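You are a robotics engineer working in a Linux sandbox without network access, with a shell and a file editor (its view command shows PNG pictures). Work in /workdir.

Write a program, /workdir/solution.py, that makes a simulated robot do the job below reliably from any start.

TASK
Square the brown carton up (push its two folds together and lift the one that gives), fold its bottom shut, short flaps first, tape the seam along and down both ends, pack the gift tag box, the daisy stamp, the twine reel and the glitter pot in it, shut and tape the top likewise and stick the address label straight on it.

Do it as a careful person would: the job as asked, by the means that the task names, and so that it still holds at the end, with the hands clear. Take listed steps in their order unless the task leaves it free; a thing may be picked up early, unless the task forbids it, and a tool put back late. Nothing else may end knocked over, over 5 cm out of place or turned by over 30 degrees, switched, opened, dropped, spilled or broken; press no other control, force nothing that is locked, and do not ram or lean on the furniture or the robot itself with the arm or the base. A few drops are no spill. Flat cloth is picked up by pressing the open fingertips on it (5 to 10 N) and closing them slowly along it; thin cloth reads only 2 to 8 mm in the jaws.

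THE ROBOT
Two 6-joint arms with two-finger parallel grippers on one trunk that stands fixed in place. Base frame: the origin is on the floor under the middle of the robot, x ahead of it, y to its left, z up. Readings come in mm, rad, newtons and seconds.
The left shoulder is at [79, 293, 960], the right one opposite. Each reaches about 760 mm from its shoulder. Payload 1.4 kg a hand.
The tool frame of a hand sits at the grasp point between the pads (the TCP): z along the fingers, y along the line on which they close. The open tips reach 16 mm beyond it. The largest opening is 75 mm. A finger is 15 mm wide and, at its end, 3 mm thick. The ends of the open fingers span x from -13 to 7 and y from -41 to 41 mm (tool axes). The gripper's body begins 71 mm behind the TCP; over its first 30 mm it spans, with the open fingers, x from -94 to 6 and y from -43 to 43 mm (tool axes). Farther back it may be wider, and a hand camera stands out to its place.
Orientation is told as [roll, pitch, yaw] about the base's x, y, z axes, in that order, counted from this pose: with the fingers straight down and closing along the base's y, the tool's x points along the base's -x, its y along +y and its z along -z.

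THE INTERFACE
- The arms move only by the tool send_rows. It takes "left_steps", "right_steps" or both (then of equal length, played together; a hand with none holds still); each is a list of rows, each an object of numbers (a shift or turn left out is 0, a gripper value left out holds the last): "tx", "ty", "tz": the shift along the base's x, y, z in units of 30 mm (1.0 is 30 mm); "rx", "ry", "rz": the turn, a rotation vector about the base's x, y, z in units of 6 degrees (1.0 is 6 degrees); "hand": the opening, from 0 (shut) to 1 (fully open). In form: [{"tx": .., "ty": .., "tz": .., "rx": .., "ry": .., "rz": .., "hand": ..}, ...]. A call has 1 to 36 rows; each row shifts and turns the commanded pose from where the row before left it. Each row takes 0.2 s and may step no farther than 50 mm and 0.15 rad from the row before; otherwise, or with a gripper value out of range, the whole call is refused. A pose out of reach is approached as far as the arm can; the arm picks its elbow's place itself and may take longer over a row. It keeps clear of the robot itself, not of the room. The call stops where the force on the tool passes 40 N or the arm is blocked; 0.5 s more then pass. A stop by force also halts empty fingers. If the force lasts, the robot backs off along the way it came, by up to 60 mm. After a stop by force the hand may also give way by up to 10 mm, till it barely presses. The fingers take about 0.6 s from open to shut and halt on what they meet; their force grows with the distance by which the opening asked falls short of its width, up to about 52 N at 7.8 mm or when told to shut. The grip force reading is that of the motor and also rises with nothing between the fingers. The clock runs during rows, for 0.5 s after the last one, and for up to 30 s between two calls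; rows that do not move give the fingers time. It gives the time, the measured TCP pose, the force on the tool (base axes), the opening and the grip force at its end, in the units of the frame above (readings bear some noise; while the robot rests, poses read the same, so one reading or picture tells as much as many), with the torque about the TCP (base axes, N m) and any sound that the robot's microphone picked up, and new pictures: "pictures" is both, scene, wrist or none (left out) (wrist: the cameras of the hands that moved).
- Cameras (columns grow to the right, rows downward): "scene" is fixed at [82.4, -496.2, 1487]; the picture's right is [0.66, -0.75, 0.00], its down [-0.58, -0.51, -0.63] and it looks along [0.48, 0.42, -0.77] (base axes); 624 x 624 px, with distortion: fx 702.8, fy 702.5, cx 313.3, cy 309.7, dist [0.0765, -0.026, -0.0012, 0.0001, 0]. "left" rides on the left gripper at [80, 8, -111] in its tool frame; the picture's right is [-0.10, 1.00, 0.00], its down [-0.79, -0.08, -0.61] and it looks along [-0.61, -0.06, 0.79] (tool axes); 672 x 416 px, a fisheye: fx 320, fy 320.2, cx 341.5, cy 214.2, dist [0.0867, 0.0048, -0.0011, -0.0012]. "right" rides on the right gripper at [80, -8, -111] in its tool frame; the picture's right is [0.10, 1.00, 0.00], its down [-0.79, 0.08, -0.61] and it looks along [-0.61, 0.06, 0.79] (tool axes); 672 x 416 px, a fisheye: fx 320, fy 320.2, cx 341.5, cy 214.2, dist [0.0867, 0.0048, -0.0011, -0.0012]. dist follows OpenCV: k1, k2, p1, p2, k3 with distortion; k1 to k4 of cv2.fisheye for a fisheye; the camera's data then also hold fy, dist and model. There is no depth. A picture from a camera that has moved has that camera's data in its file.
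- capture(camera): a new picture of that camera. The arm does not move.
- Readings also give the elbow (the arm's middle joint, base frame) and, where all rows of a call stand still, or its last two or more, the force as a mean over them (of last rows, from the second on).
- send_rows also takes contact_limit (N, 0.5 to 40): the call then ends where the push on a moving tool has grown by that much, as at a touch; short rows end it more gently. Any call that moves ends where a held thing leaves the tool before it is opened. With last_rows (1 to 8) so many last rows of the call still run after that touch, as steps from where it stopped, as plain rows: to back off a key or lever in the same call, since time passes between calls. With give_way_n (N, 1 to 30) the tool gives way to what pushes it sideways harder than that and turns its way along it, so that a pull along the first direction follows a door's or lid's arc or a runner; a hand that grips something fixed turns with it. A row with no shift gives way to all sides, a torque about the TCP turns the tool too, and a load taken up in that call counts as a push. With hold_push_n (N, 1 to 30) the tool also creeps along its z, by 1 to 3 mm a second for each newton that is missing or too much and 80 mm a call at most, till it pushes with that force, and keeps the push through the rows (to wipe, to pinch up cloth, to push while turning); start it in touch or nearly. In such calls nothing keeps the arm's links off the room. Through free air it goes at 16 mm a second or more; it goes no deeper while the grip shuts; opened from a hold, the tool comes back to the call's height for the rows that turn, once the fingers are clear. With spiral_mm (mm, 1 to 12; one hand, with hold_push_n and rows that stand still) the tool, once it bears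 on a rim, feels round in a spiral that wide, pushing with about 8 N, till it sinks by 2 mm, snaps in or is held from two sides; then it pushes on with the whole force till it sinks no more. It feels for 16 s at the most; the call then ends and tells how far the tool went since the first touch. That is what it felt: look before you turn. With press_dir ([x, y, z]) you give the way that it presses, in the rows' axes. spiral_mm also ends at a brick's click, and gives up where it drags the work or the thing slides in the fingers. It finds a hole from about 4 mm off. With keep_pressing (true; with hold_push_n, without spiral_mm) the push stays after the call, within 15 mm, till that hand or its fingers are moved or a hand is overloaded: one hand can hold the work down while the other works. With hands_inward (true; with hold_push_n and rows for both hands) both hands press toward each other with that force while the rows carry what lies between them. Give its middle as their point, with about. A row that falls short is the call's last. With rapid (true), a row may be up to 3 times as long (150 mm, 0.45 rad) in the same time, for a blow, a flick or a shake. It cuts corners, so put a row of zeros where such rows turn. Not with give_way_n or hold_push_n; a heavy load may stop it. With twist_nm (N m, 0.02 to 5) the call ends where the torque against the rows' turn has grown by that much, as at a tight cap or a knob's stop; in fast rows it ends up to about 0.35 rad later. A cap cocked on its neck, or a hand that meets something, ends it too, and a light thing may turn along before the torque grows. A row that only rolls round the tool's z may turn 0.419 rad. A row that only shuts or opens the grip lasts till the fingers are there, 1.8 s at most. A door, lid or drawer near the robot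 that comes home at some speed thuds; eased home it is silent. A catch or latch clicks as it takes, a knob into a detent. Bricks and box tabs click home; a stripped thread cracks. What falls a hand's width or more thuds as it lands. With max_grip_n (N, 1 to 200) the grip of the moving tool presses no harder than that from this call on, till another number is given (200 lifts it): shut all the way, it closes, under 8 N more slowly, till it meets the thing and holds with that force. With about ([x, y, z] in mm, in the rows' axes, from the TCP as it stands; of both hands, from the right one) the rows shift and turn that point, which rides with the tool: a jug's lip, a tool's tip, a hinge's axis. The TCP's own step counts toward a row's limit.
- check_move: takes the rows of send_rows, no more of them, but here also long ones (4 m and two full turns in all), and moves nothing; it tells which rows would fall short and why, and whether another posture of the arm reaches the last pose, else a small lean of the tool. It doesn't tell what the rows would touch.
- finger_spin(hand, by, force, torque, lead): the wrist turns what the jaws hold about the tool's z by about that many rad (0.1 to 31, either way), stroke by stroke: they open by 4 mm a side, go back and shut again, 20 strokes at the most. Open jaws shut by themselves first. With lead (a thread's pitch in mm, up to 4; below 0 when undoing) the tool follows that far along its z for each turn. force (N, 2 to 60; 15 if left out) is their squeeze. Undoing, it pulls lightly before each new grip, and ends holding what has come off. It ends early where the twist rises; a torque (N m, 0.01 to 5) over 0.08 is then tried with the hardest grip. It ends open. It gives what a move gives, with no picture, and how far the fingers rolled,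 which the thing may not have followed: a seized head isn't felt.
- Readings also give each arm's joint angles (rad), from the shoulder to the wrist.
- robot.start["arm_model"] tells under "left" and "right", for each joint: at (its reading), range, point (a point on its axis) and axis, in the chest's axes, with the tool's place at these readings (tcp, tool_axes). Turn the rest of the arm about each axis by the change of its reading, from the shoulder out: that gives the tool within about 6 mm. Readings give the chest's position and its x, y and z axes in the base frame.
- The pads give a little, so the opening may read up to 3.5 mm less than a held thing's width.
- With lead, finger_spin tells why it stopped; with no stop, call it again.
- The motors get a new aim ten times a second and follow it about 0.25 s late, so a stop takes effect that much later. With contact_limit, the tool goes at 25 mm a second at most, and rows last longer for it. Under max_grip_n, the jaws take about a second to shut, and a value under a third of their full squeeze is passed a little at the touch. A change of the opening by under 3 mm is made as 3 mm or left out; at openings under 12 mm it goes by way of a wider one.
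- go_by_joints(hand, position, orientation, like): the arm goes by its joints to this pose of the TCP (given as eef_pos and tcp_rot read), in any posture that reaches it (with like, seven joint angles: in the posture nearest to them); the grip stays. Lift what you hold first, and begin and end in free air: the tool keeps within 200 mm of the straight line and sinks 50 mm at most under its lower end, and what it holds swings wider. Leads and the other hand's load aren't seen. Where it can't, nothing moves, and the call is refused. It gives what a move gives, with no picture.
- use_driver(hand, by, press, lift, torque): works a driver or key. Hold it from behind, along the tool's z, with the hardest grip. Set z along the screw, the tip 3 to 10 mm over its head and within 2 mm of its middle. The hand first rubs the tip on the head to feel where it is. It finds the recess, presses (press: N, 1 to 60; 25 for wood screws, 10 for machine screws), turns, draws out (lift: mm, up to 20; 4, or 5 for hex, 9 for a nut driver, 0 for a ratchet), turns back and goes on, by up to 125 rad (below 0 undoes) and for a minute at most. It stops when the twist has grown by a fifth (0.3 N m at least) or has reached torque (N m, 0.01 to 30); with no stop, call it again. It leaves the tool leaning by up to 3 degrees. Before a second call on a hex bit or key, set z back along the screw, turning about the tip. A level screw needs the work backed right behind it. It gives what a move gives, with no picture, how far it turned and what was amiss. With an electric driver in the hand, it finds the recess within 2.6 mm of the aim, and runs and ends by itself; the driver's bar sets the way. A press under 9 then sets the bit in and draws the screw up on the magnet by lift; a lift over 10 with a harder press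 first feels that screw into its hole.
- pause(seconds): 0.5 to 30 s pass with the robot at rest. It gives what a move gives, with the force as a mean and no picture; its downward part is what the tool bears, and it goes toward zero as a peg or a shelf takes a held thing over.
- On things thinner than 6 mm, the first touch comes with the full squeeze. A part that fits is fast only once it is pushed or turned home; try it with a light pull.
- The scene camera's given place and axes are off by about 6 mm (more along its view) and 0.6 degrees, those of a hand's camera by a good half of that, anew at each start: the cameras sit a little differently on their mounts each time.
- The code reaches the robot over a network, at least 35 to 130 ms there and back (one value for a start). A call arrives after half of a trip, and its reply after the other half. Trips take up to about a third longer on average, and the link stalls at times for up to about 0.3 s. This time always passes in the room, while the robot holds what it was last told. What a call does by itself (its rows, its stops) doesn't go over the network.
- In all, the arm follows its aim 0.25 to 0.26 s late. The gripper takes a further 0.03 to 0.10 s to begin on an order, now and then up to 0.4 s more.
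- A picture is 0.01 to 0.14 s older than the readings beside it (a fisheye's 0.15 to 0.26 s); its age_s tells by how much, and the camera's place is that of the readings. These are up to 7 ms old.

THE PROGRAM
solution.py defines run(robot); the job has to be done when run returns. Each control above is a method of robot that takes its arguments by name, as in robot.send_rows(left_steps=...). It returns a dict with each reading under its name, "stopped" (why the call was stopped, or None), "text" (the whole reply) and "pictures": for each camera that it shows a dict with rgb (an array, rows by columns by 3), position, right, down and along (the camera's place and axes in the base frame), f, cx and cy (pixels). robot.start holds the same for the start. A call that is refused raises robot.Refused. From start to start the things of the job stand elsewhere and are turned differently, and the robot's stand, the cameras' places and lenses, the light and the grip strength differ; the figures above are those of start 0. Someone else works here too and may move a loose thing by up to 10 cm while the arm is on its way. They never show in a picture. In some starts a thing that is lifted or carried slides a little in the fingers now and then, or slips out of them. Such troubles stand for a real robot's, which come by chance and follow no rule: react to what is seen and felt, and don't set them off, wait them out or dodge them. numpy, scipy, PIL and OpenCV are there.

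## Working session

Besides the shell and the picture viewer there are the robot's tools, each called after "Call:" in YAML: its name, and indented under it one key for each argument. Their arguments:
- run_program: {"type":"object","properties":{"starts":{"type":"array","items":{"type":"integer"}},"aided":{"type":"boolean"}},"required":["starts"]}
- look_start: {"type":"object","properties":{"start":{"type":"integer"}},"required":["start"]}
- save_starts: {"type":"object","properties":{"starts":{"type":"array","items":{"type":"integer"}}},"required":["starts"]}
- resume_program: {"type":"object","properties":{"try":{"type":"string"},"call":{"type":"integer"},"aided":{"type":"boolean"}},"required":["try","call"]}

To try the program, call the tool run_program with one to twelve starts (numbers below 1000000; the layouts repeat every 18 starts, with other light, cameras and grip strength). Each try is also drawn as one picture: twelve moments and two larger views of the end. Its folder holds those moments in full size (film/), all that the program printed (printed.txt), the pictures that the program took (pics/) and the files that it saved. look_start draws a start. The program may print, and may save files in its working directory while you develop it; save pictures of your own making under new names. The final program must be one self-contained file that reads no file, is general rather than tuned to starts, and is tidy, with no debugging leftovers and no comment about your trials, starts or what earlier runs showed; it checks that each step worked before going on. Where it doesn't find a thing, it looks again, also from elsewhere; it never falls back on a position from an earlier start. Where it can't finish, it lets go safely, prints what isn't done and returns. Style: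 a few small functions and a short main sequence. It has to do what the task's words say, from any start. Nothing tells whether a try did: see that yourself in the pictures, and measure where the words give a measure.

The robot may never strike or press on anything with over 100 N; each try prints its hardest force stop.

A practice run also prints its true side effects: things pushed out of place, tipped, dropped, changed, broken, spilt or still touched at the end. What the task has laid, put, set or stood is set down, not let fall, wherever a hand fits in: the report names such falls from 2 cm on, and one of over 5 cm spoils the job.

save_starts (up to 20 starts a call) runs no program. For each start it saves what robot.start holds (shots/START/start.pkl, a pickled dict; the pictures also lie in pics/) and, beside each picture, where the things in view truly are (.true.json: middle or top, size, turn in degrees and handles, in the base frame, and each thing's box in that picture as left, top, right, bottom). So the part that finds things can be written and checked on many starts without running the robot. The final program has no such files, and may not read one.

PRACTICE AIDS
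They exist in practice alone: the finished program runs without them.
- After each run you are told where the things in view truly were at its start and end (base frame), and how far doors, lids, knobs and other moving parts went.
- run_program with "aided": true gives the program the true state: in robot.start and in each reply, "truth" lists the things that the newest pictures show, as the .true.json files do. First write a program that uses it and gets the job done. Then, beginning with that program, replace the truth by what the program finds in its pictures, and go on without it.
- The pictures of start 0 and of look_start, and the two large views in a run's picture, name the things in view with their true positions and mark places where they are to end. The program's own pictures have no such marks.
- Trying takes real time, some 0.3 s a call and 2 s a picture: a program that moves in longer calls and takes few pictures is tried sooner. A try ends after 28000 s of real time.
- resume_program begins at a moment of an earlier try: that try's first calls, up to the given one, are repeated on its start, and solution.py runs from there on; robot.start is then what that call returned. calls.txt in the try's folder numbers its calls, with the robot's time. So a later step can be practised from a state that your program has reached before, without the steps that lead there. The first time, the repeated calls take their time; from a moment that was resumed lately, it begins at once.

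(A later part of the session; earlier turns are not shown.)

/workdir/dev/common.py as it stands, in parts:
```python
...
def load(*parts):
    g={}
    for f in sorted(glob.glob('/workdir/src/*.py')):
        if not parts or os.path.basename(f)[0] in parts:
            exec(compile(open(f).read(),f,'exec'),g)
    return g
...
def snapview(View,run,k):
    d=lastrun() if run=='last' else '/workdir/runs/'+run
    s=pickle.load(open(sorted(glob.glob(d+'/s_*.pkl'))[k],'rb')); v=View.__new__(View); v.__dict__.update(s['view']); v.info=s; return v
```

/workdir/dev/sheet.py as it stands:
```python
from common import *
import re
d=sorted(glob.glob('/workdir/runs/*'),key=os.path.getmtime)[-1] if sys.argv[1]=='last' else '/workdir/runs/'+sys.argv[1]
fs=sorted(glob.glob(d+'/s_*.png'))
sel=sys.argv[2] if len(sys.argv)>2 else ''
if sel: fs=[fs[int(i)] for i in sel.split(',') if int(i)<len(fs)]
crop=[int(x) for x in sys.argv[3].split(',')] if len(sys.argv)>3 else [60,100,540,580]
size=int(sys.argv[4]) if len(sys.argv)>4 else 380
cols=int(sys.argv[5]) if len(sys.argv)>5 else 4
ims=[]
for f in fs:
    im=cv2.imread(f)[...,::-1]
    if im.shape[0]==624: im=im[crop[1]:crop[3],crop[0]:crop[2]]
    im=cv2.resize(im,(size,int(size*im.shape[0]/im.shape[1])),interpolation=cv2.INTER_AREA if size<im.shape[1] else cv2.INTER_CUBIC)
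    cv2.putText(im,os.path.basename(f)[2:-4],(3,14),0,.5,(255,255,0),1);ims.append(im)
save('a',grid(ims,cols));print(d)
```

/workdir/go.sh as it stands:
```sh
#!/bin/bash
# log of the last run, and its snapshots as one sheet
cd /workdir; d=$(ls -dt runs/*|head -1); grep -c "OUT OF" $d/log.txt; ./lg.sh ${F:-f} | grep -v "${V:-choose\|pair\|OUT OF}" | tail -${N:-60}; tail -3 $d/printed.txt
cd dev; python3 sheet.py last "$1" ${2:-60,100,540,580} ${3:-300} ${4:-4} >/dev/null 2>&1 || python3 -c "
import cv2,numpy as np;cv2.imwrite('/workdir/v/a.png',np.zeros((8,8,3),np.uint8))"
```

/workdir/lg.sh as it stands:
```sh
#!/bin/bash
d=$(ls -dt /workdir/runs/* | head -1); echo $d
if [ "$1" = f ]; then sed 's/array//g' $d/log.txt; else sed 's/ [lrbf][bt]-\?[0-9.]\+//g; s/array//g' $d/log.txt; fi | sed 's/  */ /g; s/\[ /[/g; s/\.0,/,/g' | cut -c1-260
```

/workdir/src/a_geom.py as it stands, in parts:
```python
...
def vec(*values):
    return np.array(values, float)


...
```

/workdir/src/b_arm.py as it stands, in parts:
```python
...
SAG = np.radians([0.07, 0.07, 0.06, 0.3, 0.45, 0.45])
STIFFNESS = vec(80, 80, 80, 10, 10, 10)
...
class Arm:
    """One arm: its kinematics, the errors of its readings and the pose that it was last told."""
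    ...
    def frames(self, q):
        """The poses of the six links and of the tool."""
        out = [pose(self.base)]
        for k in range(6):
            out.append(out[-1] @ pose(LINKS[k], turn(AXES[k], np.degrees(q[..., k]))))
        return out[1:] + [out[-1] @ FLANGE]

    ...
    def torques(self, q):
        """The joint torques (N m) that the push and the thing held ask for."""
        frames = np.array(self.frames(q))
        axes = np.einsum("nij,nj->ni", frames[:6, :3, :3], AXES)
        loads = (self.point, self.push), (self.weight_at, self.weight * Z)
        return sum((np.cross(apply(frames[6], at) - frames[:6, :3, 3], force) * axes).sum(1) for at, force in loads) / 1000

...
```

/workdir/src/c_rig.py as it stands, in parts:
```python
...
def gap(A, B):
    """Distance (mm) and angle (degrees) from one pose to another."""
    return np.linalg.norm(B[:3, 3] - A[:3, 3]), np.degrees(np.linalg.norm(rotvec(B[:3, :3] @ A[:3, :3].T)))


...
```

```bash
cd /workdir; ./go.sh "" 100,60,560,520 250 5 >/dev/null; ./lg.sh | sed -n '/CHECKPOINT long/,$p' | grep -v "choose\|smooth" | cut -c1-200
```

```text
(no output)
```

View /workdir/v/a.png

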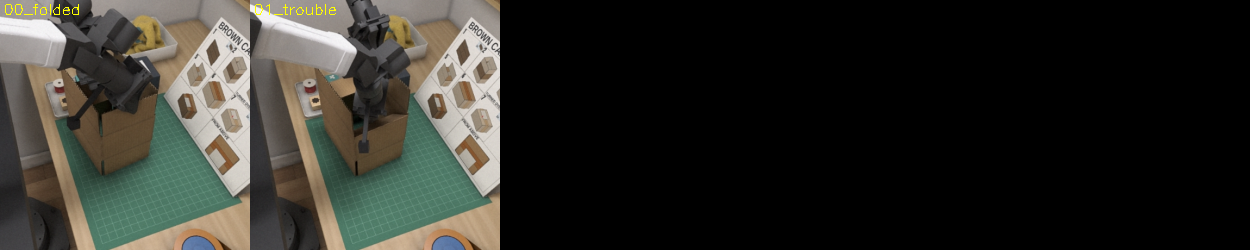

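```bash
cd /workdir; ./lg.sh f | tail -16 | cut -c1-220; tail -9 runs/060_start16/trace.txt | cut -c1-330
```

```text
[139] folded ([346, -122, 866.0], -80, 90) lb146 rb0 fb-2 bb-0 lt-1 ft-0 lw87 rw87 bw93 | L [396.2 -47.2 868.1] [-2.3 0.4 1.2] R [447.3 -215.1 960.1] [-0.1 0. 14.9]
[141] locate [414.1 -113.2 866. ] h 10.0 shear -2.7 moved 3.3 1.0 tilt 90
[141] choose left 39 of 660 mark 8.3 cost 6.4 along [13.3 -75.4 -64.3] cam [-11.2 63.3 -76.6]
[148] smooth right 14.7 [6.9 4.9 6.3 6.9 7. 7.3 6.9 5.1 4.6 4.3 4. 4. 6.9] along [18.8 74.3 -64.3 26.2 22. -94. ] cam [-45.7 -83. -32.1]
[148] smooth right 17.7 [8.4 5.2 6.4 6.9 6.2 6.8 6.6 6.6 5.7 5.6 4.1 6.1 6.5] along [31.6 80.6 -50. 43.3 25. -86.6] cam [-17.7 -91.9 -35.4]
[148] smooth right 21.3 [6.9 4.9 6.3 6.7 6.8 6.1 6.3 5.5 3.9 3.6 1.3 4.3 7.2] along [18.8 74.3 -64.3 5.4 16.5 -98.5] cam [-49.5 -85.2 -17. ]
[154] [349, -120, 866.0] -80.0 90 lb88 lw88 r [0.7 -0. 1.5] [-0. -0.1 0.4] l [-1. 1.7 -7.3] [0.4 -2.1 -9. ]
[157] [349, -120, 866.0] -80.0 90 rb11 lb88 lw87 r [-0.7 -0.4 0.1] [-0.3 3.5 -0.4] l [-0.7 2. -6.5] [1.2 -5.7 -10.9]
[160] [349, -119, 866.0] -81.0 90 rb25 lb88 lw87 r [-2.5 4. 1.2] [-0.8 5.2 -1.8] l [-1.1 1.8 -7.6] [1.5 -5.6 -12.8]
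[163] [350, -119, 866.0] -81.0 90 rb53 lb88 lw87 r [3.3 -0.1 5.6] [-0.9 6.6 -0.9] l [-0.8 2.2 -7.7] [1.7 -5.2 -14.8]
[166] [350, -119, 866.0] -81.0 90 rb66 lb88 bt2 lw87 r [3.3 -5.7 -1.1] [-0.1 4.3 -1.3] l [-1.1 2.2 -7.3] [1.4 -4.4 -14.9]
[169] [353, -119, 866.0] -81.0 90 rb84 lb88 bt4 lw88 r [-0.1 -6.3 0.4] [0.9 1.7 -4.1] l [-3.2 1.1 -6.7] [0.8 -3.1 -15. ]
[172] [352, -119, 866.0] -81.0 90 rb101 lb88 bt4 lw88 r [-2.6 -2.1 1.7] [0.2 -1.1 -2.9] l [-1.8 2. -7. ] [0.2 -1.8 -15. ]
[175] [352, -123, 866.0] -81.0 90 rb119 lb88 lw89 r [-1.8 4.5 0.2] [0.1 -1.5 -2.4] l [-2.3 1.5 -6.9] [-0.1 -0.5 -15. ]
[176] TROUBLE a hand was stopped at work: stopped in row 2 (left hand): the arm was blocked; the commanded pose is now the measured one
[177] trouble ([355, -127, 867.0], -80, 90) rb129 bb1 lb88 fb-1 rt1 ft0 rw89 bw91 lw89 | L [487.7 -65.6 968.1] [-0.5 0.3 0.5] R [431.3 -164.2 881.3] [0.3 1.2 0.7]
169 t=254.2 send_rows [('right_steps', 1), ('left_steps', 1)] stopped=None L [492.0, -54.3, 976.6] F[2.8, 1.7, 18.8] w2.6 R [439.1, -160.4, 932.7] F[-2.5, -1.3, 3.0] w0.0 
170 t=255.4 send_rows [('right_steps', 2), ('left_steps', 2)] stopped=None L [492.1, -54.0, 976.4] F[1.3, 1.9, 17.8] w2.6 R [439.7, -163.3, 916.3] F[-0.8, 1.5, 3.3] w0.0 
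171 t=256.2 send_rows [('right_steps', 1), ('left_steps', 1)] stopped=None L [491.7, -54.0, 976.2] F[1.0, 1.3, 17.1] w2.6 R [439.3, -163.3, 915.0] F[1.4, 0.6, 4.7] w0.0 
172 t=257.1 send_rows [('right_steps', 1), ('left_steps', 1)] stopped=None L [491.3, -54.1, 976.1] F[1.9, 1.8, 18.3] w2.6 R [439.1, -163.6, 914.3] F[-1.3, -0.1, 2.4] w0.0 
173 t=258.2 send_rows [('right_steps', 2), ('left_steps', 2)] stopped=None L [491.4, -53.6, 976.0] F[-0.1, 1.3, 17.8] w2.6 R [436.0, -174.9, 901.7] F[-0.2, 1.6, 3.0] w0.0 
174 t=259.0 send_rows [('right_steps', 1), ('left_steps', 1)] stopped=None L [491.1, -53.5, 975.7] F[1.1, -0.3, 17.5] w2.6 R [435.6, -174.5, 900.0] F[0.2, 2.0, 2.9] w0.0 
175 t=259.9 send_rows [('right_steps', 1), ('left_steps', 1)] stopped=None L [491.0, -53.5, 975.7] F[1.8, -0.5, 18.1] w2.6 R [437.4, -173.9, 899.5] F[0.1, 0.7, 3.6] w0.0 
176 t=261.6 send_rows [('right_steps', 2), ('left_steps', 2)] stopped=stopped in row 2 (left hand): the arm was blocked; the commanded pose is now the measured one L [494.9, -56.2, 984.7] F[-0.5, 0.3, 0.5] w2.6 R [439.2, -175.6, 888.4] F[0.3, 1.2, 0.7] w0.0 stops so far: 1 | stopped in row 2 (left hand): the arm was blocked; the
177 t=261.6 capture [('camera', 'scene')] stopped=None  
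```

```bash
cd /workdir; grep -h "blocked" runs/*/trace.txt | sed 's/ | .*//' | cut -c1-260 | tail -12; cd dev; cat > t38.py <<'E'
from common import *
g=load();globals().update(g)
for run,k,side,F in (('060_start16',1,'left',(0,-.5,-15)),('058_start16',5,'left',(0,-2,-22)),('058_start16',3,'left',(0,-.5,-15)),('058_start16',2,'right',(0,0,-13)),('053_start16',2,'left',(0,0,-20)),('053_start16',2,'left',(0,-5,-22))):
    v=snapview(View,run,k);T,q,w=v.info['arms'][side];a=Arm(side);a.push=vec(*F)
    tau=a.torques(q);dq=tau*(1/STIFFNESS+SAG)
    print(run,k,'tau',tau,'dq',dq,'gap',np.round(gap(a.frames(q)[-1],a.frames(q+dq)[-1]),1),'q',np.degrees(q).round())
E
python3 t38.py; tail -3 ../runs/060_start16/calls.txt | cut -c1-400
```

```text
62 t=83.2 send_rows [('left_steps', 1), ('right_steps', 1)] stopped=stopped in row 1 (right hand): the arm was blocked (hand on something outside); the commanded pose is now the measured one L [417.6, -24.3, 761.1] F[-0.1, 0.5, -0.8] w0.0 R [448.1, -419.7, 803
169 t=247.8 send_rows [('right_steps', 36)] stopped=stopped in row 9 (right hand): the arm was blocked (forearm on the robot's body); the commanded pose is now the measured one R [102.8, 186.0, 1439.9] F[0.4, 0.5, 0.0] w75.1 right hand out of reach, approached
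60 t=84.1 send_rows [('left_steps', 10)] stopped=stopped in row 10 (left hand): the arm was blocked (hand on something outside); the commanded pose is now the measured one L [399.1, -46.4, 768.3] F[-1.2, 2.2, 2.8] w0.0 stops so far: 1
69 t=95.3 send_rows [('left_steps', 20), ('right_steps', 20)] stopped=stopped in row 10 (right hand): the arm was blocked; the commanded pose is now the measured one L [412.8, -31.1, 762.3] F[-2.6, 3.0, 0.3] w0.0 R [425.0, -395.9, 769.3] F[0.5, -0.7, 0.7] w0.0
196 t=281.4 send_rows [('left_steps', 3), ('right_steps', 3)] stopped=stopped in row 3 (left hand): the arm was blocked; the commanded pose is now the measured one L [321.9, -112.4, 987.2] F[-0.4, -1.2, 1.3] w0.0 R [422.4, -125.2, 992.6] F[-1.8, 0.5, 2.6] w0.0
181 t=274.9 send_rows [('left_steps', 1), ('right_steps', 1)] stopped=stopped in row 1 (right hand): the arm was blocked (hand on something outside); the commanded pose is now the measured one L [283.2, -149.7, 967.2] F[0.6, -2.8, 0.8] w0.0 R [471.6, -129.0, 9
196 t=301.5 send_rows [('left_steps', 27)] stopped=stopped in row 27 (left hand): the arm was blocked; the commanded pose is now the measured one L [348.4, 377.6, 1030.8] F[-1.0, -0.9, -0.6] w0.0 the left forearm leant on something, up to 19 N
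250 t=390.4 send_rows [('right_steps', 10), ('left_steps', 10)] stopped=stopped in row 10 (left hand): the arm was blocked (hand on something outside); the commanded pose is now the measured one L [382.6, -104.4, 943.8] F[-0.4, 0.0, 2.4] w74.4 R [405.5, -120.7
247 t=397.0 send_rows [('left_steps', 5)] stopped=stopped in row 5 (left hand): the arm was blocked (hand on something outside); the commanded pose is now the measured one L [495.3, -74.3, 943.6] F[1.7, -0.6, 3.4] w75.1 stops so far: 1
176 t=261.6 send_rows [('right_steps', 2), ('left_steps', 2)] stopped=stopped in row 2 (left hand): the arm was blocked; the commanded pose is now the measured one L [494.9, -56.2, 984.7] F[-0.5, 0.3, 0.5] w2.6 R [439.2, -175.6, 888.4] F[0.3, 1.2, 0.7] w0.0 st
060_start16 1 tau [-0.22  8.2   5.74  1.96  0.96 -0.04] dq [-0.    0.11  0.08  0.21  0.1  -0.  ] gap [124.6  23.6] q [-31.  37. -24.  34. -38.  38.]
058_start16 5 tau [-0.9  12.44  8.66  3.21 -0.75 -0.12] dq [-0.01  0.17  0.12  0.34 -0.08 -0.01] gap [196.9  36.1] q [-43.  37. -15.  21.  11.  -5.]
058_start16 3 tau [-0.22  8.07  5.68  1.9   0.94 -0.03] dq [-0.    0.11  0.08  0.2   0.1  -0.  ] gap [121.3  23. ] q [-31.  36. -22.  34. -36.  37.]
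058_start16 2 tau [0.   5.02 4.79 1.57 0.1  0.02] dq [0.   0.07 0.06 0.17 0.01 0.  ] gap [82.7 17.2] q [13.  4. 21. 28. -3.  1.]
053_start16 2 tau [ 0.    9.88  7.14  2.15  0.96 -0.  ] dq [ 0.    0.14  0.1   0.23  0.1  -0.  ] gap [138.1  26.9] q [-46.  31.  -9.  35. -25.  33.]
053_start16 2 tau [-1.58 10.74  6.91  1.55  0.56 -0.01] dq [-0.02  0.15  0.09  0.16  0.06 -0.  ] gap [130.4  23.4] q [-46.  31.  -9.  35. -25.  33.]
175 259.9 s send_rows
176 261.6 s send_rows
177 261.7 s capture
```

```bash
cd /workdir && ls && wc -l src/*.py dev/*.py && cat build.sh go.sh lg.sh
```

```text
__pycache__
build.sh
dev
go.sh
lg.sh
pics
runs
shots
solution.py
src
start0
truthtab.py
v
   121 src/a_geom.py
   151 src/b_arm.py
   114 src/b_room.py
   139 src/c_rig.py
   161 src/d_mat.py
    58 src/e_cal.py
    93 src/e_find.py
   293 src/f_carton.py
   148 src/g_gun.py
    95 src/h_pack.py
    31 dev/common.py
    33 dev/d1.py
    69 dev/dry.py
    28 dev/e1.py
    18 dev/e2.py
    13 dev/e3.py
    12 dev/e4.py
    26 dev/e5.py
    20 dev/e6.py
    50 dev/e7.py
    29 dev/e_cal.py
    58 dev/fake.py
   154 dev/harness.py
     9 dev/kfit.py
    16 dev/sheet.py
    14 dev/t1.py
    25 dev/t10.py
    18 dev/t11.py
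     9 dev/t12.py
    12 dev/t13.py
    11 dev/t14.py
    16 dev/t15.py
    24 dev/t16.py
    27 dev/t17.py
    13 dev/t18.py
    13 dev/t19.py
    17 dev/t2.py
     7 dev/t20.py
    16 dev/t21.py
    16 dev/t22.py
    17 dev/t23.py
    15 dev/t3.py
    16 dev/t30.py
     5 dev/t31.py
    30 dev/t32.py
    21 dev/t33.py
    17 dev/t34.py
    11 dev/t35.py
    15 dev/t36.py
    20 dev/t37.py
     6 dev/t38.py
     7 dev/t4.py
    17 dev/t5.py
    20 dev/t6.py
    40 dev/t7.py
    17 dev/t8.py
    28 dev/t9.py
  2479 total
#!/bin/bash
# usage: build.sh experiment [checkpoint file]
cd /workdir; cat src/[a-y]*.py dev/harness.py $1 > solution.py
if [ -n "$2" ]; then echo "CK = '$(base64 -w0 $2)'" >> solution.py; grep "CHECKPOINT $(basename $2 .pkl | cut -c4-) " $(dirname $2)/log.txt; else echo "CK = ''" >> solution.py; fi
python3 -m py_compile solution.py
#!/bin/bash
# log of the last run, and its snapshots as one sheet
cd /workdir; d=$(ls -dt runs/*|head -1); grep -c "OUT OF" $d/log.txt; ./lg.sh ${F:-f} | grep -v "${V:-choose\|pair\|OUT OF}" | tail -${N:-60}; tail -3 $d/printed.txt
cd dev; python3 sheet.py last "$1" ${2:-60,100,540,580} ${3:-300} ${4:-4} >/dev/null 2>&1 || python3 -c "
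import cv2,numpy as np;cv2.imwrite('/workdir/v/a.png',np.zeros((8,8,3),np.uint8))"
#!/bin/bash
d=$(ls -dt /workdir/runs/* | head -1); echo $d
if [ "$1" = f ]; then sed 's/array//g' $d/log.txt; else sed 's/ [lrbf][bt]-\?[0-9.]\+//g; s/array//g' $d/log.txt; fi | sed 's/  */ /g; s/\[ /[/g; s/\.0,/,/g' | cut -c1-260
```

```bash
cd /workdir && cat src/a_geom.py src/b_arm.py src/b_room.py src/c_rig.py
```

```text
import itertools

import cv2
import numpy as np
from scipy import ndimage, stats
from scipy.optimize import least_squares
from scipy.spatial import cKDTree
from scipy.spatial.transform import Rotation

TABLE = 740.0
X, Y, Z = np.eye(3)
DOWN = np.diag([-1.0, 1.0, -1.0])


class Trouble(Exception):
    """A step could not be done."""


# ---------------------------------------------------------------- geometry

def vec(*values):
    return np.array(values, float)


def unit(v):
    return v / np.linalg.norm(v, axis=-1, keepdims=True)


def turn(axis, degrees):
    """The rotation about an axis by one angle, or by each of many."""
    K, a = np.cross(np.eye(3), axis), np.radians(degrees)[..., None, None]
    return np.eye(3) + np.sin(a) * K + (1 - np.cos(a)) * (K @ K)


def rotvec(R):
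    return Rotation.from_matrix(R).as_rotvec()


def pose(p=(0, 0, 0), R=np.eye(3)):
    T = np.zeros(np.broadcast_shapes(np.shape(p)[:-1], R.shape[:-2]) + (4, 4))
    T[..., :3, :3], T[..., :3, 3], T[..., 3, 3] = R, p, 1
    return T


def inv(T):
    return np.linalg.inv(T)


def apply(T, points):
    return np.asarray(points, float) @ T[:3, :3].T + T[:3, 3]


def nudge(six):
    """The small motion given by a shift (mm) and a rotation vector (rad)."""
    return pose(six[:3], Rotation.from_rotvec(six[3:6]).as_matrix())


def flat_pose(x, y, degrees, z=TABLE):
    return pose((x, y, z), turn(Z, degrees))


def heading(T):
    return np.degrees(np.arctan2(T[1, 0], T[0, 0]))


def wrap(degrees, period=360):
    return (degrees + period / 2) % period - period / 2


class View:
    """A picture with the lens and the place of its camera."""

    def __init__(self, picture, T=None):
        self.rgb = picture["rgb"]
        self.focal = vec(picture["f"], picture["fy"])
        self.centre = vec(picture["cx"], picture["cy"])
        self.dist = np.array(picture["dist"], float)
        self.fisheye = picture["model"] == "fisheye"
        axes = np.column_stack([picture[k] for k in ("right", "down", "along")])
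        self.told = pose(picture["position"], Rotation.from_matrix(axes).as_matrix())
        self.T = self.told if T is None else T

    def project(self, points, T=None):
        """Pixels of points; those behind the camera land far outside the picture."""
        p = apply(inv(self.T if T is None else T), points)
        x, y, z = p[..., 0], p[..., 1], p[..., 2]
        k = self.dist
        if self.fisheye:
            r = np.hypot(x, y) + 1e-9
            a = np.arctan2(r, z)
            s = a * (1 + k[0] * a**2 + k[1] * a**4 + k[2] * a**6 + k[3] * a**8) / r
            u, v, seen = x * s, y * s, a < 1.35
        else:
            x, y = x / np.maximum(z, 1), y / np.maximum(z, 1)
            r2 = x * x + y * y
            s = 1 + k[0] * r2 + k[1] * r2**2 + k[4] * r2**3
            u = x * s + 2 * k[2] * x * y + k[3] * (r2 + 2 * x * x)
            v = y * s + k[2] * (r2 + 2 * y * y) + 2 * k[3] * x * y
            seen = r2 < 1.2
        return np.where(seen[..., None], np.stack([u, v], -1) * self.focal + self.centre, -9999.0)

    def rays(self, pixels):
        K = vec(self.focal[0], 0, self.centre[0], 0, self.focal[1], self.centre[1], 0, 0, 1).reshape(3, 3)
        undistort = cv2.fisheye.undistortPoints if self.fisheye else cv2.undistortPoints
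        xy = undistort(np.asarray(pixels, float).reshape(-1, 1, 2), K, self.dist).reshape(-1, 2)
        return unit(np.column_stack([xy, np.ones(len(xy))])) @ self.T[:3, :3].T

    def at_height(self, pixels, z):
        d = self.rays(pixels)
        return self.T[:3, 3] + d * ((z - self.T[2, 3]) / d[:, 2:])

    def sample(self, image, points, T=None):
        px = self.project(points, T).astype(np.float32)
        px = px.reshape(px.shape[0], -1, 2)
        out = cv2.remap(image, px[..., 0], px[..., 1], cv2.INTER_LINEAR)
        return out.reshape(np.shape(points)[:-1] + image.shape[2:])

    def rectify(self, image, plane, xs, ys):
        """The image as it falls on the x-y plane of a frame: rows follow ys, columns xs."""
        gx, gy = np.meshgrid(xs, ys)
        return self.sample(image, apply(plane, np.stack([gx, gy, 0 * gx], -1)))


# ---------------------------------------------------------------- arms

LINKS = vec([0, 0, 0], [20, 0, 0], [0, 0, 264], [245, 0, 60], [74, 0, 0], [0, 0, 0])
AXES = vec(Z, Y, Y, Y, Z, X)
FLANGE = pose((166.3, 0, -44), vec([0, 0, 1], [0, 1, 0], [-1, 0, 0]))
LOW = vec(-2.5, -1.536, -1.536, -1.536, -1.536, -2.06)
HIGH = vec(2.5, 2.06, 1.483, 1.536, 1.536, 2.06)
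MASSES = vec(0, 1.3, 0.9, 0.46, 0.35, 0.8)
CENTRES = vec([0, 0, 0], [0, 0, 132], [125, 0, 55], [60, 0, 0], [10, 0, 0], [80, 0, 0])
SAG = np.radians([0.07, 0.07, 0.06, 0.3, 0.45, 0.45])
STIFFNESS = vec(80, 80, 80, 10, 10, 10)
FRICTION = np.radians([0.22, 0.55, 0.4, 0.4, 0.35, 0.35])
TIP = vec(-3, 0, 16)
# Spread of an arm's unknowns: joint offsets, camera mount, stand, sag.
SPREAD = np.r_[np.radians([0.4, 0.4, 0.4, 2.5, 2.5, 2.5]), [2.5] * 3, [0.005] * 3, 15, 15, 3, 0.001, 0.001, 0.006, SAG * 0.3]


class Arm:
    """One arm: its kinematics, the errors of its readings and the pose that it was last told."""

    def __init__(self, side):
        self.side = side
        self.sign = 1 if side == "right" else -1
        self.base = vec(60, -300 * self.sign, 960)
        self.aim = None
        self.opening = 1.0
        self.errors = np.zeros(len(SPREAD))
        self.goal, self.push, self.point = None, np.zeros(3), TIP
        self.weight, self.weight_at = 0.0, TIP
        self.slack = np.zeros(6)
        self.held = np.zeros((0, 4))

    def read(self, reply):
        def get(name):
            return np.array(reply[f"{self.side}_{name}"], float)

        self.reading = pose(get("eef_pos"), Rotation.from_euler("xyz", get("tcp_rot")).as_matrix() @ DOWN)
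        self.force, self.width = get("wrist_force"), float(get("gripper_width"))
        q = get("joint angles")
        self.q = vec(self.sign * q[0], q[1], q[3] - np.pi / 2, q[4], self.sign * (np.pi / 2 - q[5]), self.sign * q[6])
        if self.aim is None:
            self.aim = self.goal = self.reading
            self.wanted = self.q

    def frames(self, q):
        """The poses of the six links and of the tool."""
        out = [pose(self.base)]
        for k in range(6):
            out.append(out[-1] @ pose(LINKS[k], turn(AXES[k], np.degrees(q[..., k]))))
        return out[1:] + [out[-1] @ FLANGE]

    def joints(self, T):
        """Joint angles for tool poses, and their least distance from a limit (negative: out of reach)."""
        W = T @ inv(FLANGE)
        x, y, z = np.moveaxis(W[..., :3, 3] - self.base, -1, 0)
        yaw = np.arctan2(y, x)
        R = turn(Z, -np.degrees(yaw)) @ W[..., :3, :3]
        swing = np.arcsin(np.clip(R[..., 1, 0], -1, 1))
        pitch = (np.arctan2(-R[..., 2, 0], R[..., 0, 0]) + np.pi / 2) % (2 * np.pi) - np.pi / 2
        roll = np.arctan2(-R[..., 1, 2], R[..., 1, 1])
        r, h = np.hypot(x, y) - 20 - 74 * np.cos(pitch), z + 74 * np.sin(pitch)
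        upper, fore, span = 264.0, np.hypot(245, 60), np.hypot(r, h)
        bend = np.arccos(np.clip((span**2 - upper**2 - fore**2) / (2 * upper * fore), -1, 1))
        shoulder = np.arctan2(r, h) - np.arctan2(fore * np.sin(bend), upper + fore * np.cos(bend))
        elbow = bend - np.arctan2(245, 60)
        q = np.stack([yaw, shoulder, elbow, pitch - shoulder - elbow, swing, roll], -1)
        low, high = LOW + np.maximum(self.errors[:6], 0), HIGH + np.minimum(self.errors[:6], 0)
        return q, np.minimum(np.minimum(q - low, high - q).min(-1), (upper + fore - 2 - span) / 100)

    def weight_torques(self, q):
        frames = np.array(self.frames(q)[:6])
        centres = np.einsum("nij,nj->ni", frames[:, :3, :3], CENTRES) + frames[:, :3, 3]
        outer = np.triu(np.ones((6, 6))) * MASSES
        moments = outer @ centres - outer.sum(1)[:, None] * frames[:, :3, 3]
        return np.einsum("ni,nij,nj->n", np.cross(moments, -0.00981 * Z), frames[:, :3, :3], AXES)

    def true(self, told=None, errors=None):
        """Where the tool really is when it reads the pose told."""
        e = self.errors if errors is None else errors
        q = self.joints(self.reading if told is None else told)[0]
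        T = self.frames(q + e[:6] + (SAG + e[18:]) * self.weight_torques(q))[-1]
        return pose(self.base) @ nudge(e[12:18]) @ pose(-self.base) @ T

    def told(self, T):
        """The reading at which the tool really has the pose T."""
        told = T
        for _ in range(3):
            told = told @ inv(self.true(told)) @ T
        return told

    def torques(self, q):
        """The joint torques (N m) that the push and the thing held ask for."""
        frames = np.array(self.frames(q))
        axes = np.einsum("nij,nj->ni", frames[:6, :3, :3], AXES)
        loads = (self.point, self.push), (self.weight_at, self.weight * Z)
        return sum((np.cross(apply(frames[6], at) - frames[:6, :3, 3], force) * axes).sum(1) for at, force in loads) / 1000

    def command(self, T, push):
        """The pose to tell, so that the soft joints bring the tool to T and it pushes there with this force."""
        q = self.joints(self.told(T))[0]
        self.slack = np.clip(self.slack + 4 * (q - self.wanted), -FRICTION, FRICTION)
        self.goal, self.push, self.wanted = T, push, q
        return self.frames(q + self.slack + self.torques(q) * (1 / STIFFNESS + SAG))[-1]

    def accept(self):
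        """Takes the place at which the hand has come to rest in free air as the one that was asked for."""
        self.goal, self.push = self.now(), np.zeros(3)
        self.wanted = self.joints(self.told(self.goal))[0]
        self.aim = self.command(self.goal, self.push)

    def now(self):
        """Where the tool really is, with the give of the links under its load."""
        return self.true(self.frames(self.q - SAG * self.torques(self.q))[-1])

    def lag(self):
        """How far the working point is short of its goal, and the further push that would take it there."""
        frames = np.array(self.frames(self.q))
        axes = np.einsum("nij,nj->ni", frames[:6, :3, :3], AXES)
        levers = np.cross(axes, apply(frames[6], self.point) - frames[:6, :3, 3])
        short = apply(self.goal, self.point) - apply(self.now(), self.point)
        return short, np.linalg.solve(levers.T * (1 / STIFFNESS + SAG) @ levers / 1000 + np.eye(3), short)

    def camera(self, view, reading, errors=None):
        e = self.errors if errors is None else errors
        return self.true(reading, e) @ inv(reading) @ view.told @ nudge(e[6:12])

    def margin(self, T):
        return self.joints(T)[1]

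    def bearing(self, p):
        return np.degrees(np.arctan2(p[1] - self.base[1], p[0] - self.base[0]))


def facing(along, camera_side):
    """The tool's axes with the fingers along one direction and the camera on the given side."""
    z = unit(vec(*along))
    x = unit(camera_side - z * (z @ camera_side))
    return np.column_stack([x, np.cross(z, x), z])


def tip_at(point, R):
    return pose(point - R @ TIP, R)


def touch(points, normals, R):
    """Poses in which the end of the shut fingers lies on surfaces, and how steeply the fingers' sides rise from them."""
    x, y, z = np.moveaxis(np.einsum("...ij,...i->...j", R, normals), -1, 0)
    corner = np.stack([10 * np.tanh(5 * x), 3 * np.tanh(5 * y), 0 * z], -1)
    return tip_at(points + np.einsum("...ij,...j->...i", R, corner), R), -z - 0.75 * np.maximum(x, 0) - 0.2 * np.abs(y)


# ---------------------------------------------------------------- keeping clear

# Balls (x, y, z, radius) that cover the arm: one open finger, the hand, the wrist and the two long links.
FINGER = vec([-7, 2, 13, 3], [3, 2, 13, 3], [-13, 3, 3, 4], [2, 3, 3, 5], [-21, 5, -9, 6], [1, 5, -9, 6], [-10, 6, -16, 7],
             [-33, 7, -25, 8], [-1, 7, -25, 8], [-18, 8, -32, 9], [-48, 10, -42, 11], [-3, 10, -42, 11], [-26, 12, -52, 13],
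             [-80, 13, -62, 14], [-56, 14, -62, 15], [-6, 14, -62, 15])
HAND = vec(*[[x, y, -78, 18] for x in (-79, -44, -9) for y in (-30, 0, 30)], [-84, 0, -102, 16], [-44, 0, -108, 31], [-44, 0, -138, 31],
           [0, 0, -124, 9], [20, 0, -124, 9], [40, 0, -124, 9], [60, 0, -124, 9], [87, 0, -123, 22])
WRIST = vec([0, 0, 0, 42], [45, 0, 10, 42], [55, 0, 65, 45])
FOREARM = vec([0, 0, 0, 50], [60, 0, 55, 40], [120, 0, 60, 38], [180, 0, 60, 38])
UPPER_ARM = vec([0, 0, 70, 45], [0, 0, 135, 45], [0, 0, 200, 45])


def balls(arm, q, opening=None):
    """Centres and radii of the balls that cover an arm and what it holds."""
    parts = {6: np.vstack([FINGER, FINGER * (1, -1, 1, 1), HAND, arm.held]), 3: WRIST, 2: FOREARM, 1: UPPER_ARM}
    frames = arm.frames(q)
    centres = [part[:, :3] @ np.swapaxes(frames[k][..., :3, :3], -1, -2) + frames[k][..., None, :3, 3] for k, part in parts.items()]
    apart = 37.5 * np.asarray(arm.opening if opening is None else opening)[..., None, None] * frames[6][..., None, :3, 1]
    centres[0][..., :32, :] += apart * np.repeat((1, -1), 16)[:, None]
    return np.concatenate(centres, -2), np.concatenate([part[:, 3] for part in parts.values()])


def block(T, low, high):
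    """A box between two corners in a frame."""
    low, high = vec(*low), vec(*high)
    return inv(T @ pose((low + high) / 2)).astype(np.float32), np.abs(high - low).astype(np.float32) / 2


def distances(points, blocks):
    """Signed distance of each point from the nearest block."""
    points, least = points.astype(np.float32), np.float32(1e3)
    for T, half in blocks:
        beyond = np.abs(points @ np.swapaxes(T[..., :3, :3], -1, -2) + T[..., None, :3, 3]) - half
        outside = np.maximum(beyond, 0)
        deepest = np.maximum(np.maximum(beyond[..., 0], beyond[..., 1]), beyond[..., 2])
        least = np.minimum(least, np.sqrt(np.einsum("...i,...i", outside, outside)) + np.minimum(deepest, 0))
    return least


def arm_blocks(arm, T=None, opening=None):
    """Blocks that cover an arm, for the other one to avoid."""
    frames = arm.frames(arm.joints(arm.goal if T is None else T)[0])
    wide = 37.5 * (arm.opening if opening is None else opening)
    return [block(frames[6], (-25, -wide - 8, -12), (8, wide + 8, 16)), block(frames[6], (-55, -wide - 20, -45), (8, wide + 20, -12)),
            block(frames[6], (-94, -wide - 30, -112), (8, wide + 30, -45)), block(frames[6], (-75, -30, -166), (-13, 30, -112)),
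            block(frames[6], (-13, -20, -142), (105, 20, -104)), block(frames[3], (-38, -38, -38), (98, 38, 105)),
            block(frames[2], (-40, -38, 0), (245, 38, 98)), block(frames[1], (-45, -45, 0), (45, 45, 300))]


def room_left(arm, q, blocks, opening=None, touching=False):
    """The least gap between an arm and the blocks. At work, the fingertips may touch and the rest needs ever more room."""
    centres, radii = balls(arm, q, opening)
    if touching:
        radii = radii + np.r_[np.tile(np.clip((4 - FINGER[:, 2]) * 0.1, -8, 6) - 12 * (FINGER[:, 2] > 0), 2), np.full(len(radii) - 32, 6)]
    return (distances(centres, blocks) - radii).min(-1)


def orientations(step=15):
    """Tool axes in all directions that point level or downward, each at all rolls."""
    leans = [turn(Z, spin) @ turn(Y, -lean) @ turn(Z, -spin) for lean in range(0, 106, step * 2 // 3)
             for spin in np.linspace(0, 360, int(360 / step * np.sin(np.radians(lean))) + 1, endpoint=False)]
    return (np.array(leans)[:, None] @ turn(Z, np.arange(0, 360, step)) @ DOWN).reshape(-1, 3, 3)


ORIENTATIONS = orientations()
DOWNWARD = ORIENTATIONS[ORIENTATIONS[:, 2, 2] < -0.3]
TURNS, NEIGHBOURS = cKDTree(DOWNWARD.reshape(-1, 9)).query(DOWNWARD.reshape(-1, 9), 19)
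TURNS = 15 * TURNS**2


def rate(arm, paths, blocks, opening=None, touching=True):
    """Marks for paths (path, step, pose) by their distance from the joints' limits and from things: below 0 is no good."""
    q, margin = arm.joints(paths)
    marks = (margin.min(1) - 0.04) * 60
    marks[np.abs(np.diff(q, axis=1)).max((1, 2), initial=0) > 1.5] = -99
    good = marks > 0
    if good.any():
        gaps = room_left(arm, q[good], blocks, opening, touching).min(1)
        worst = np.minimum(marks[good], gaps)
        marks[good] = np.where(worst < 0, worst, 1 / (1 / (marks[good] + 1e-3) + 1 / (np.abs(gaps) + 1e-3) + 0.05))
    return marks


def route(arm, goal, blocks, want=14):
    """Joint angles on a clear way from where the arm is to the goal: direct, or by one or two places in between."""
    start, end = arm.joints(arm.goal)[0], arm.joints(goal)[0]
    ends = room_left(arm, np.array([start, end]), blocks)
    shares, spread = np.linspace(0, 1, 17)[:, None], 0

    def clear(a, b):
        q = a[..., None, :] + shares * (b - a)[..., None, :]
        need = np.minimum(*[least - 2 + 40 * np.abs(q - at).max(-1) for least, at in zip(ends, (start, end))])
        return (room_left(arm, q, blocks) > np.minimum(need, want * (1 - spread))).all(-1)

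    if clear(start, end):
        return [end]
    rng = np.random.default_rng(0)
    for spread in (0.1, 0.2, 0.3, 0.45, 0.6):
        hands = arm.frames(start + rng.choice((0, 0, 0.2, 0.5, 0.8, 1, 1), (240, 1)) * (end - start))[-1]
        lifts = rng.normal(0, 100 * spread, (240, 3)) + rng.random((240, 1)) * (120 + 300 * spread) * Z
        turns = Rotation.from_rotvec(rng.normal(0, spread, (240, 3))).as_matrix()
        vias, margin = arm.joints(pose(lifts) @ hands @ pose(-60 * rng.random((240, 1)) * Z, turns))
        vias = vias[margin > 0.08]
        vias = vias[room_left(arm, vias, blocks) > want * (1 - spread)]
        firsts, lasts = vias[clear(start, vias)], vias[clear(vias, end)]
        ways = [(a, b) for a in firsts for b in lasts]
        ways.sort(key=lambda way: np.linalg.norm(np.diff([start, *way, end], axis=0) * (2, 2, 2, 1, 1, 0.5), axis=1).sum())
        for a, b in ways[:80]:
            if clear(a, b):
                return [a, b, end]
    raise Trouble(f"the {arm.side} arm found no clear way")


# ---------------------------------------------------------------- moving

def between(A, B, share):
    R = Rotation.from_rotvec(share * rotvec(B[:3, :3] @ A[:3, :3].T)).as_matrix() @ A[:3, :3]
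    return pose(A[:3, 3] + share * (B[:3, 3] - A[:3, 3]), R)


def gap(A, B):
    """Distance (mm) and angle (degrees) from one pose to another."""
    return np.linalg.norm(B[:3, 3] - A[:3, 3]), np.degrees(np.linalg.norm(rotvec(B[:3, :3] @ A[:3, :3].T)))


def row(A, B, opening):
    step = [*(B[:3, 3] - A[:3, 3]) / 30, *np.degrees(rotvec(B[:3, :3] @ A[:3, :3].T)) / 6, opening]
    return dict(zip(("tx", "ty", "tz", "rx", "ry", "rz", "hand"), map(float, step)))


class Rig:
    """The robot with both arms."""

    def __init__(self, robot):
        self.robot = robot
        self.left, self.right = self.arms = Arm("left"), Arm("right")
        self.mat = self.scene_camera = None
        self.room = {}
        self.take(robot.start)

    def take(self, reply):
        self.reply = reply
        for arm in self.arms:
            arm.read(reply)

    def play(self, tracks, **options):
        """Sends poses, one a row, for one or both arms. Returns why it was stopped, if it was."""
        rows = {arm: [] for arm in tracks}
        for poses in zip(*tracks.values()):
            n = int(np.max([gap(arm.aim, T) / vec(48, 8.3) for arm, T in zip(tracks, poses)])) + 1
            for arm, T in zip(tracks, poses):
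                rows[arm] += [row(between(arm.aim, T, k / n), between(arm.aim, T, (k + 1) / n), arm.opening) for k in range(n)]
                arm.aim = T
        for first in range(0, len(rows[arm]), 36):
            self.take(self.robot.send_rows(**{arm.side + "_steps": rows[arm][first:first + 36] for arm in tracks}, **options))
            if self.reply["stopped"]:
                for arm in tracks:
                    arm.push = np.zeros(3)
                    arm.accept()
                    arm.aim = arm.reading
                return self.reply["stopped"]
        return None

    def follow(self, paths, speed=30, **options):
        """Moves arms through true poses, each alone or with the force to push with, at speed mm a row."""
        tracks = {arm: [] for arm in paths}
        for goals in zip(*paths.values()):
            goals = [goal if isinstance(goal, tuple) else (goal, np.zeros(3)) for goal in goals]
            far = np.max([(*gap(arm.goal, T), np.linalg.norm(push - arm.push)) for arm, (T, push) in zip(paths, goals)], axis=0)
            n = int(max(far[0] / speed, far[1] / min(speed / 3, 6.5), far[2] / 3)) + 1
            for arm, (T, push) in zip(paths, goals):
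                start, before = arm.goal, arm.push
                tracks[arm] += [arm.command(between(start, T, k / n), before + (push - before) * k / n) for k in range(1, n + 1)]
        for arm in tracks:
            worst = min(tracks[arm], key=arm.margin)
            if arm.margin(worst) < -0.05:
                note("OUT OF REACH", arm.side, arm.margin(worst), worst[:3, 3], arm.joints(worst)[0])
        return self.play(tracks, **options)

    def move(self, goals, speed=30, within=None):
        """Moves hands through free air, and goes on correcting till they are within so many mm."""
        for _ in range(4):
            stopped = self.follow({arm: [T] for arm, T in goals.items()}, speed)
            for arm in goals:
                arm.accept()
            if stopped or not within or all(gap(arm.goal, T)[0] < within for arm, T in goals.items()):
                return stopped

    def work(self, paths, speed=10, within=5, most=7):
        """Follows paths of (pose, push) against a resistance, mending each push by up to so many newtons as the hand lags."""
        extras = {arm: np.zeros(3) for arm in paths}
        for goals in zip(*paths.values()):
            for _ in range(3):
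                stopped = self.follow({arm: [(T, push + extras[arm])] for arm, (T, push) in zip(paths, goals)}, speed)
                if stopped:
                    raise Trouble(f"a hand was stopped at work: {stopped}")
                lags = {arm: arm.lag() for arm in paths}
                for arm, (_, more) in lags.items():
                    extras[arm] = (extras[arm] + 0.8 * more) / max(np.linalg.norm(extras[arm] + 0.8 * more) / most, 1)
                if all(np.linalg.norm(short) < within for short, _ in lags.values()):
                    break
            brief(self, *[x for arm in paths for x in (arm.side[0], lags[arm][0], arm.push)])
        return max(np.linalg.norm(short) for short, _ in lags.values())

    def other(self, arm):
        return self.arms[arm is self.left]

    def around(self, arm, *things):
        """All that an arm has to keep clear of: the room, the other arm and these blocks."""
        return [part for group in self.room.values() for part in group] + arm_blocks(self.other(arm)) + list(things)

    def travel(self, arm, goal, things=(), speed=40, within=None):
        """Takes a hand to a pose by a clear way."""
        q, path = arm.joints(arm.goal)[0], []
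        for via in route(arm, goal, self.around(arm, *things)):
            count = int(np.abs(via - q).max() / 0.04) + 1
            poses = arm.frames(q + (via - q) * np.linspace(0, 1, count + 1)[1:, None])[-1]
            for T, following in zip(poses, [*poses[1:], None]):
                far = following is None or gap(path[-1] if path else arm.goal, following) / vec(speed, 6.5)
                if np.max(far) >= 1:
                    path.append(T)
            q = via
        stopped = self.follow({arm: path}, speed)
        arm.accept()
        if stopped:
            raise Trouble(f"the {arm.side} arm was stopped on its way: {stopped}")
        if within and gap(arm.goal, goal)[0] > within:
            self.move({arm: goal}, within=within)

    def grip(self, openings, rows=3, **options):
        for arm, opening in openings.items():
            arm.opening = opening
        return self.play({arm: [arm.aim] * rows for arm in openings}, **options)

    def park(self, *arms):
        self.move({arm: pose((270, -arm.sign * 300, 1010), turn(Y, -15) @ DOWN) for arm in arms}, speed=45)

    def rest(self, arm, things=()):
        """Takes a hand out of the way: to the clear place that lies farthest to its own side."""
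        poses = np.array([pose(arm.base, turn(Z, -arm.sign * out)) @ pose((220, 0, 70), turn(Y, -20) @ DOWN) for out in range(60, -21, -10)])
        gaps = room_left(arm, arm.joints(poses)[0], self.around(arm, *things))
        self.travel(arm, poses[np.argmax(np.minimum(gaps, 40))], things)

    def look(self, arm=None):
        if arm is None:
            return View(self.robot.capture(camera="scene")["pictures"]["scene"], self.scene_camera)
        self.take(self.robot.pause(seconds=0.5))
        view = View(self.robot.capture(camera=arm.side)["pictures"][arm.side])
        view.T = arm.camera(view, arm.reading)
        return view
```

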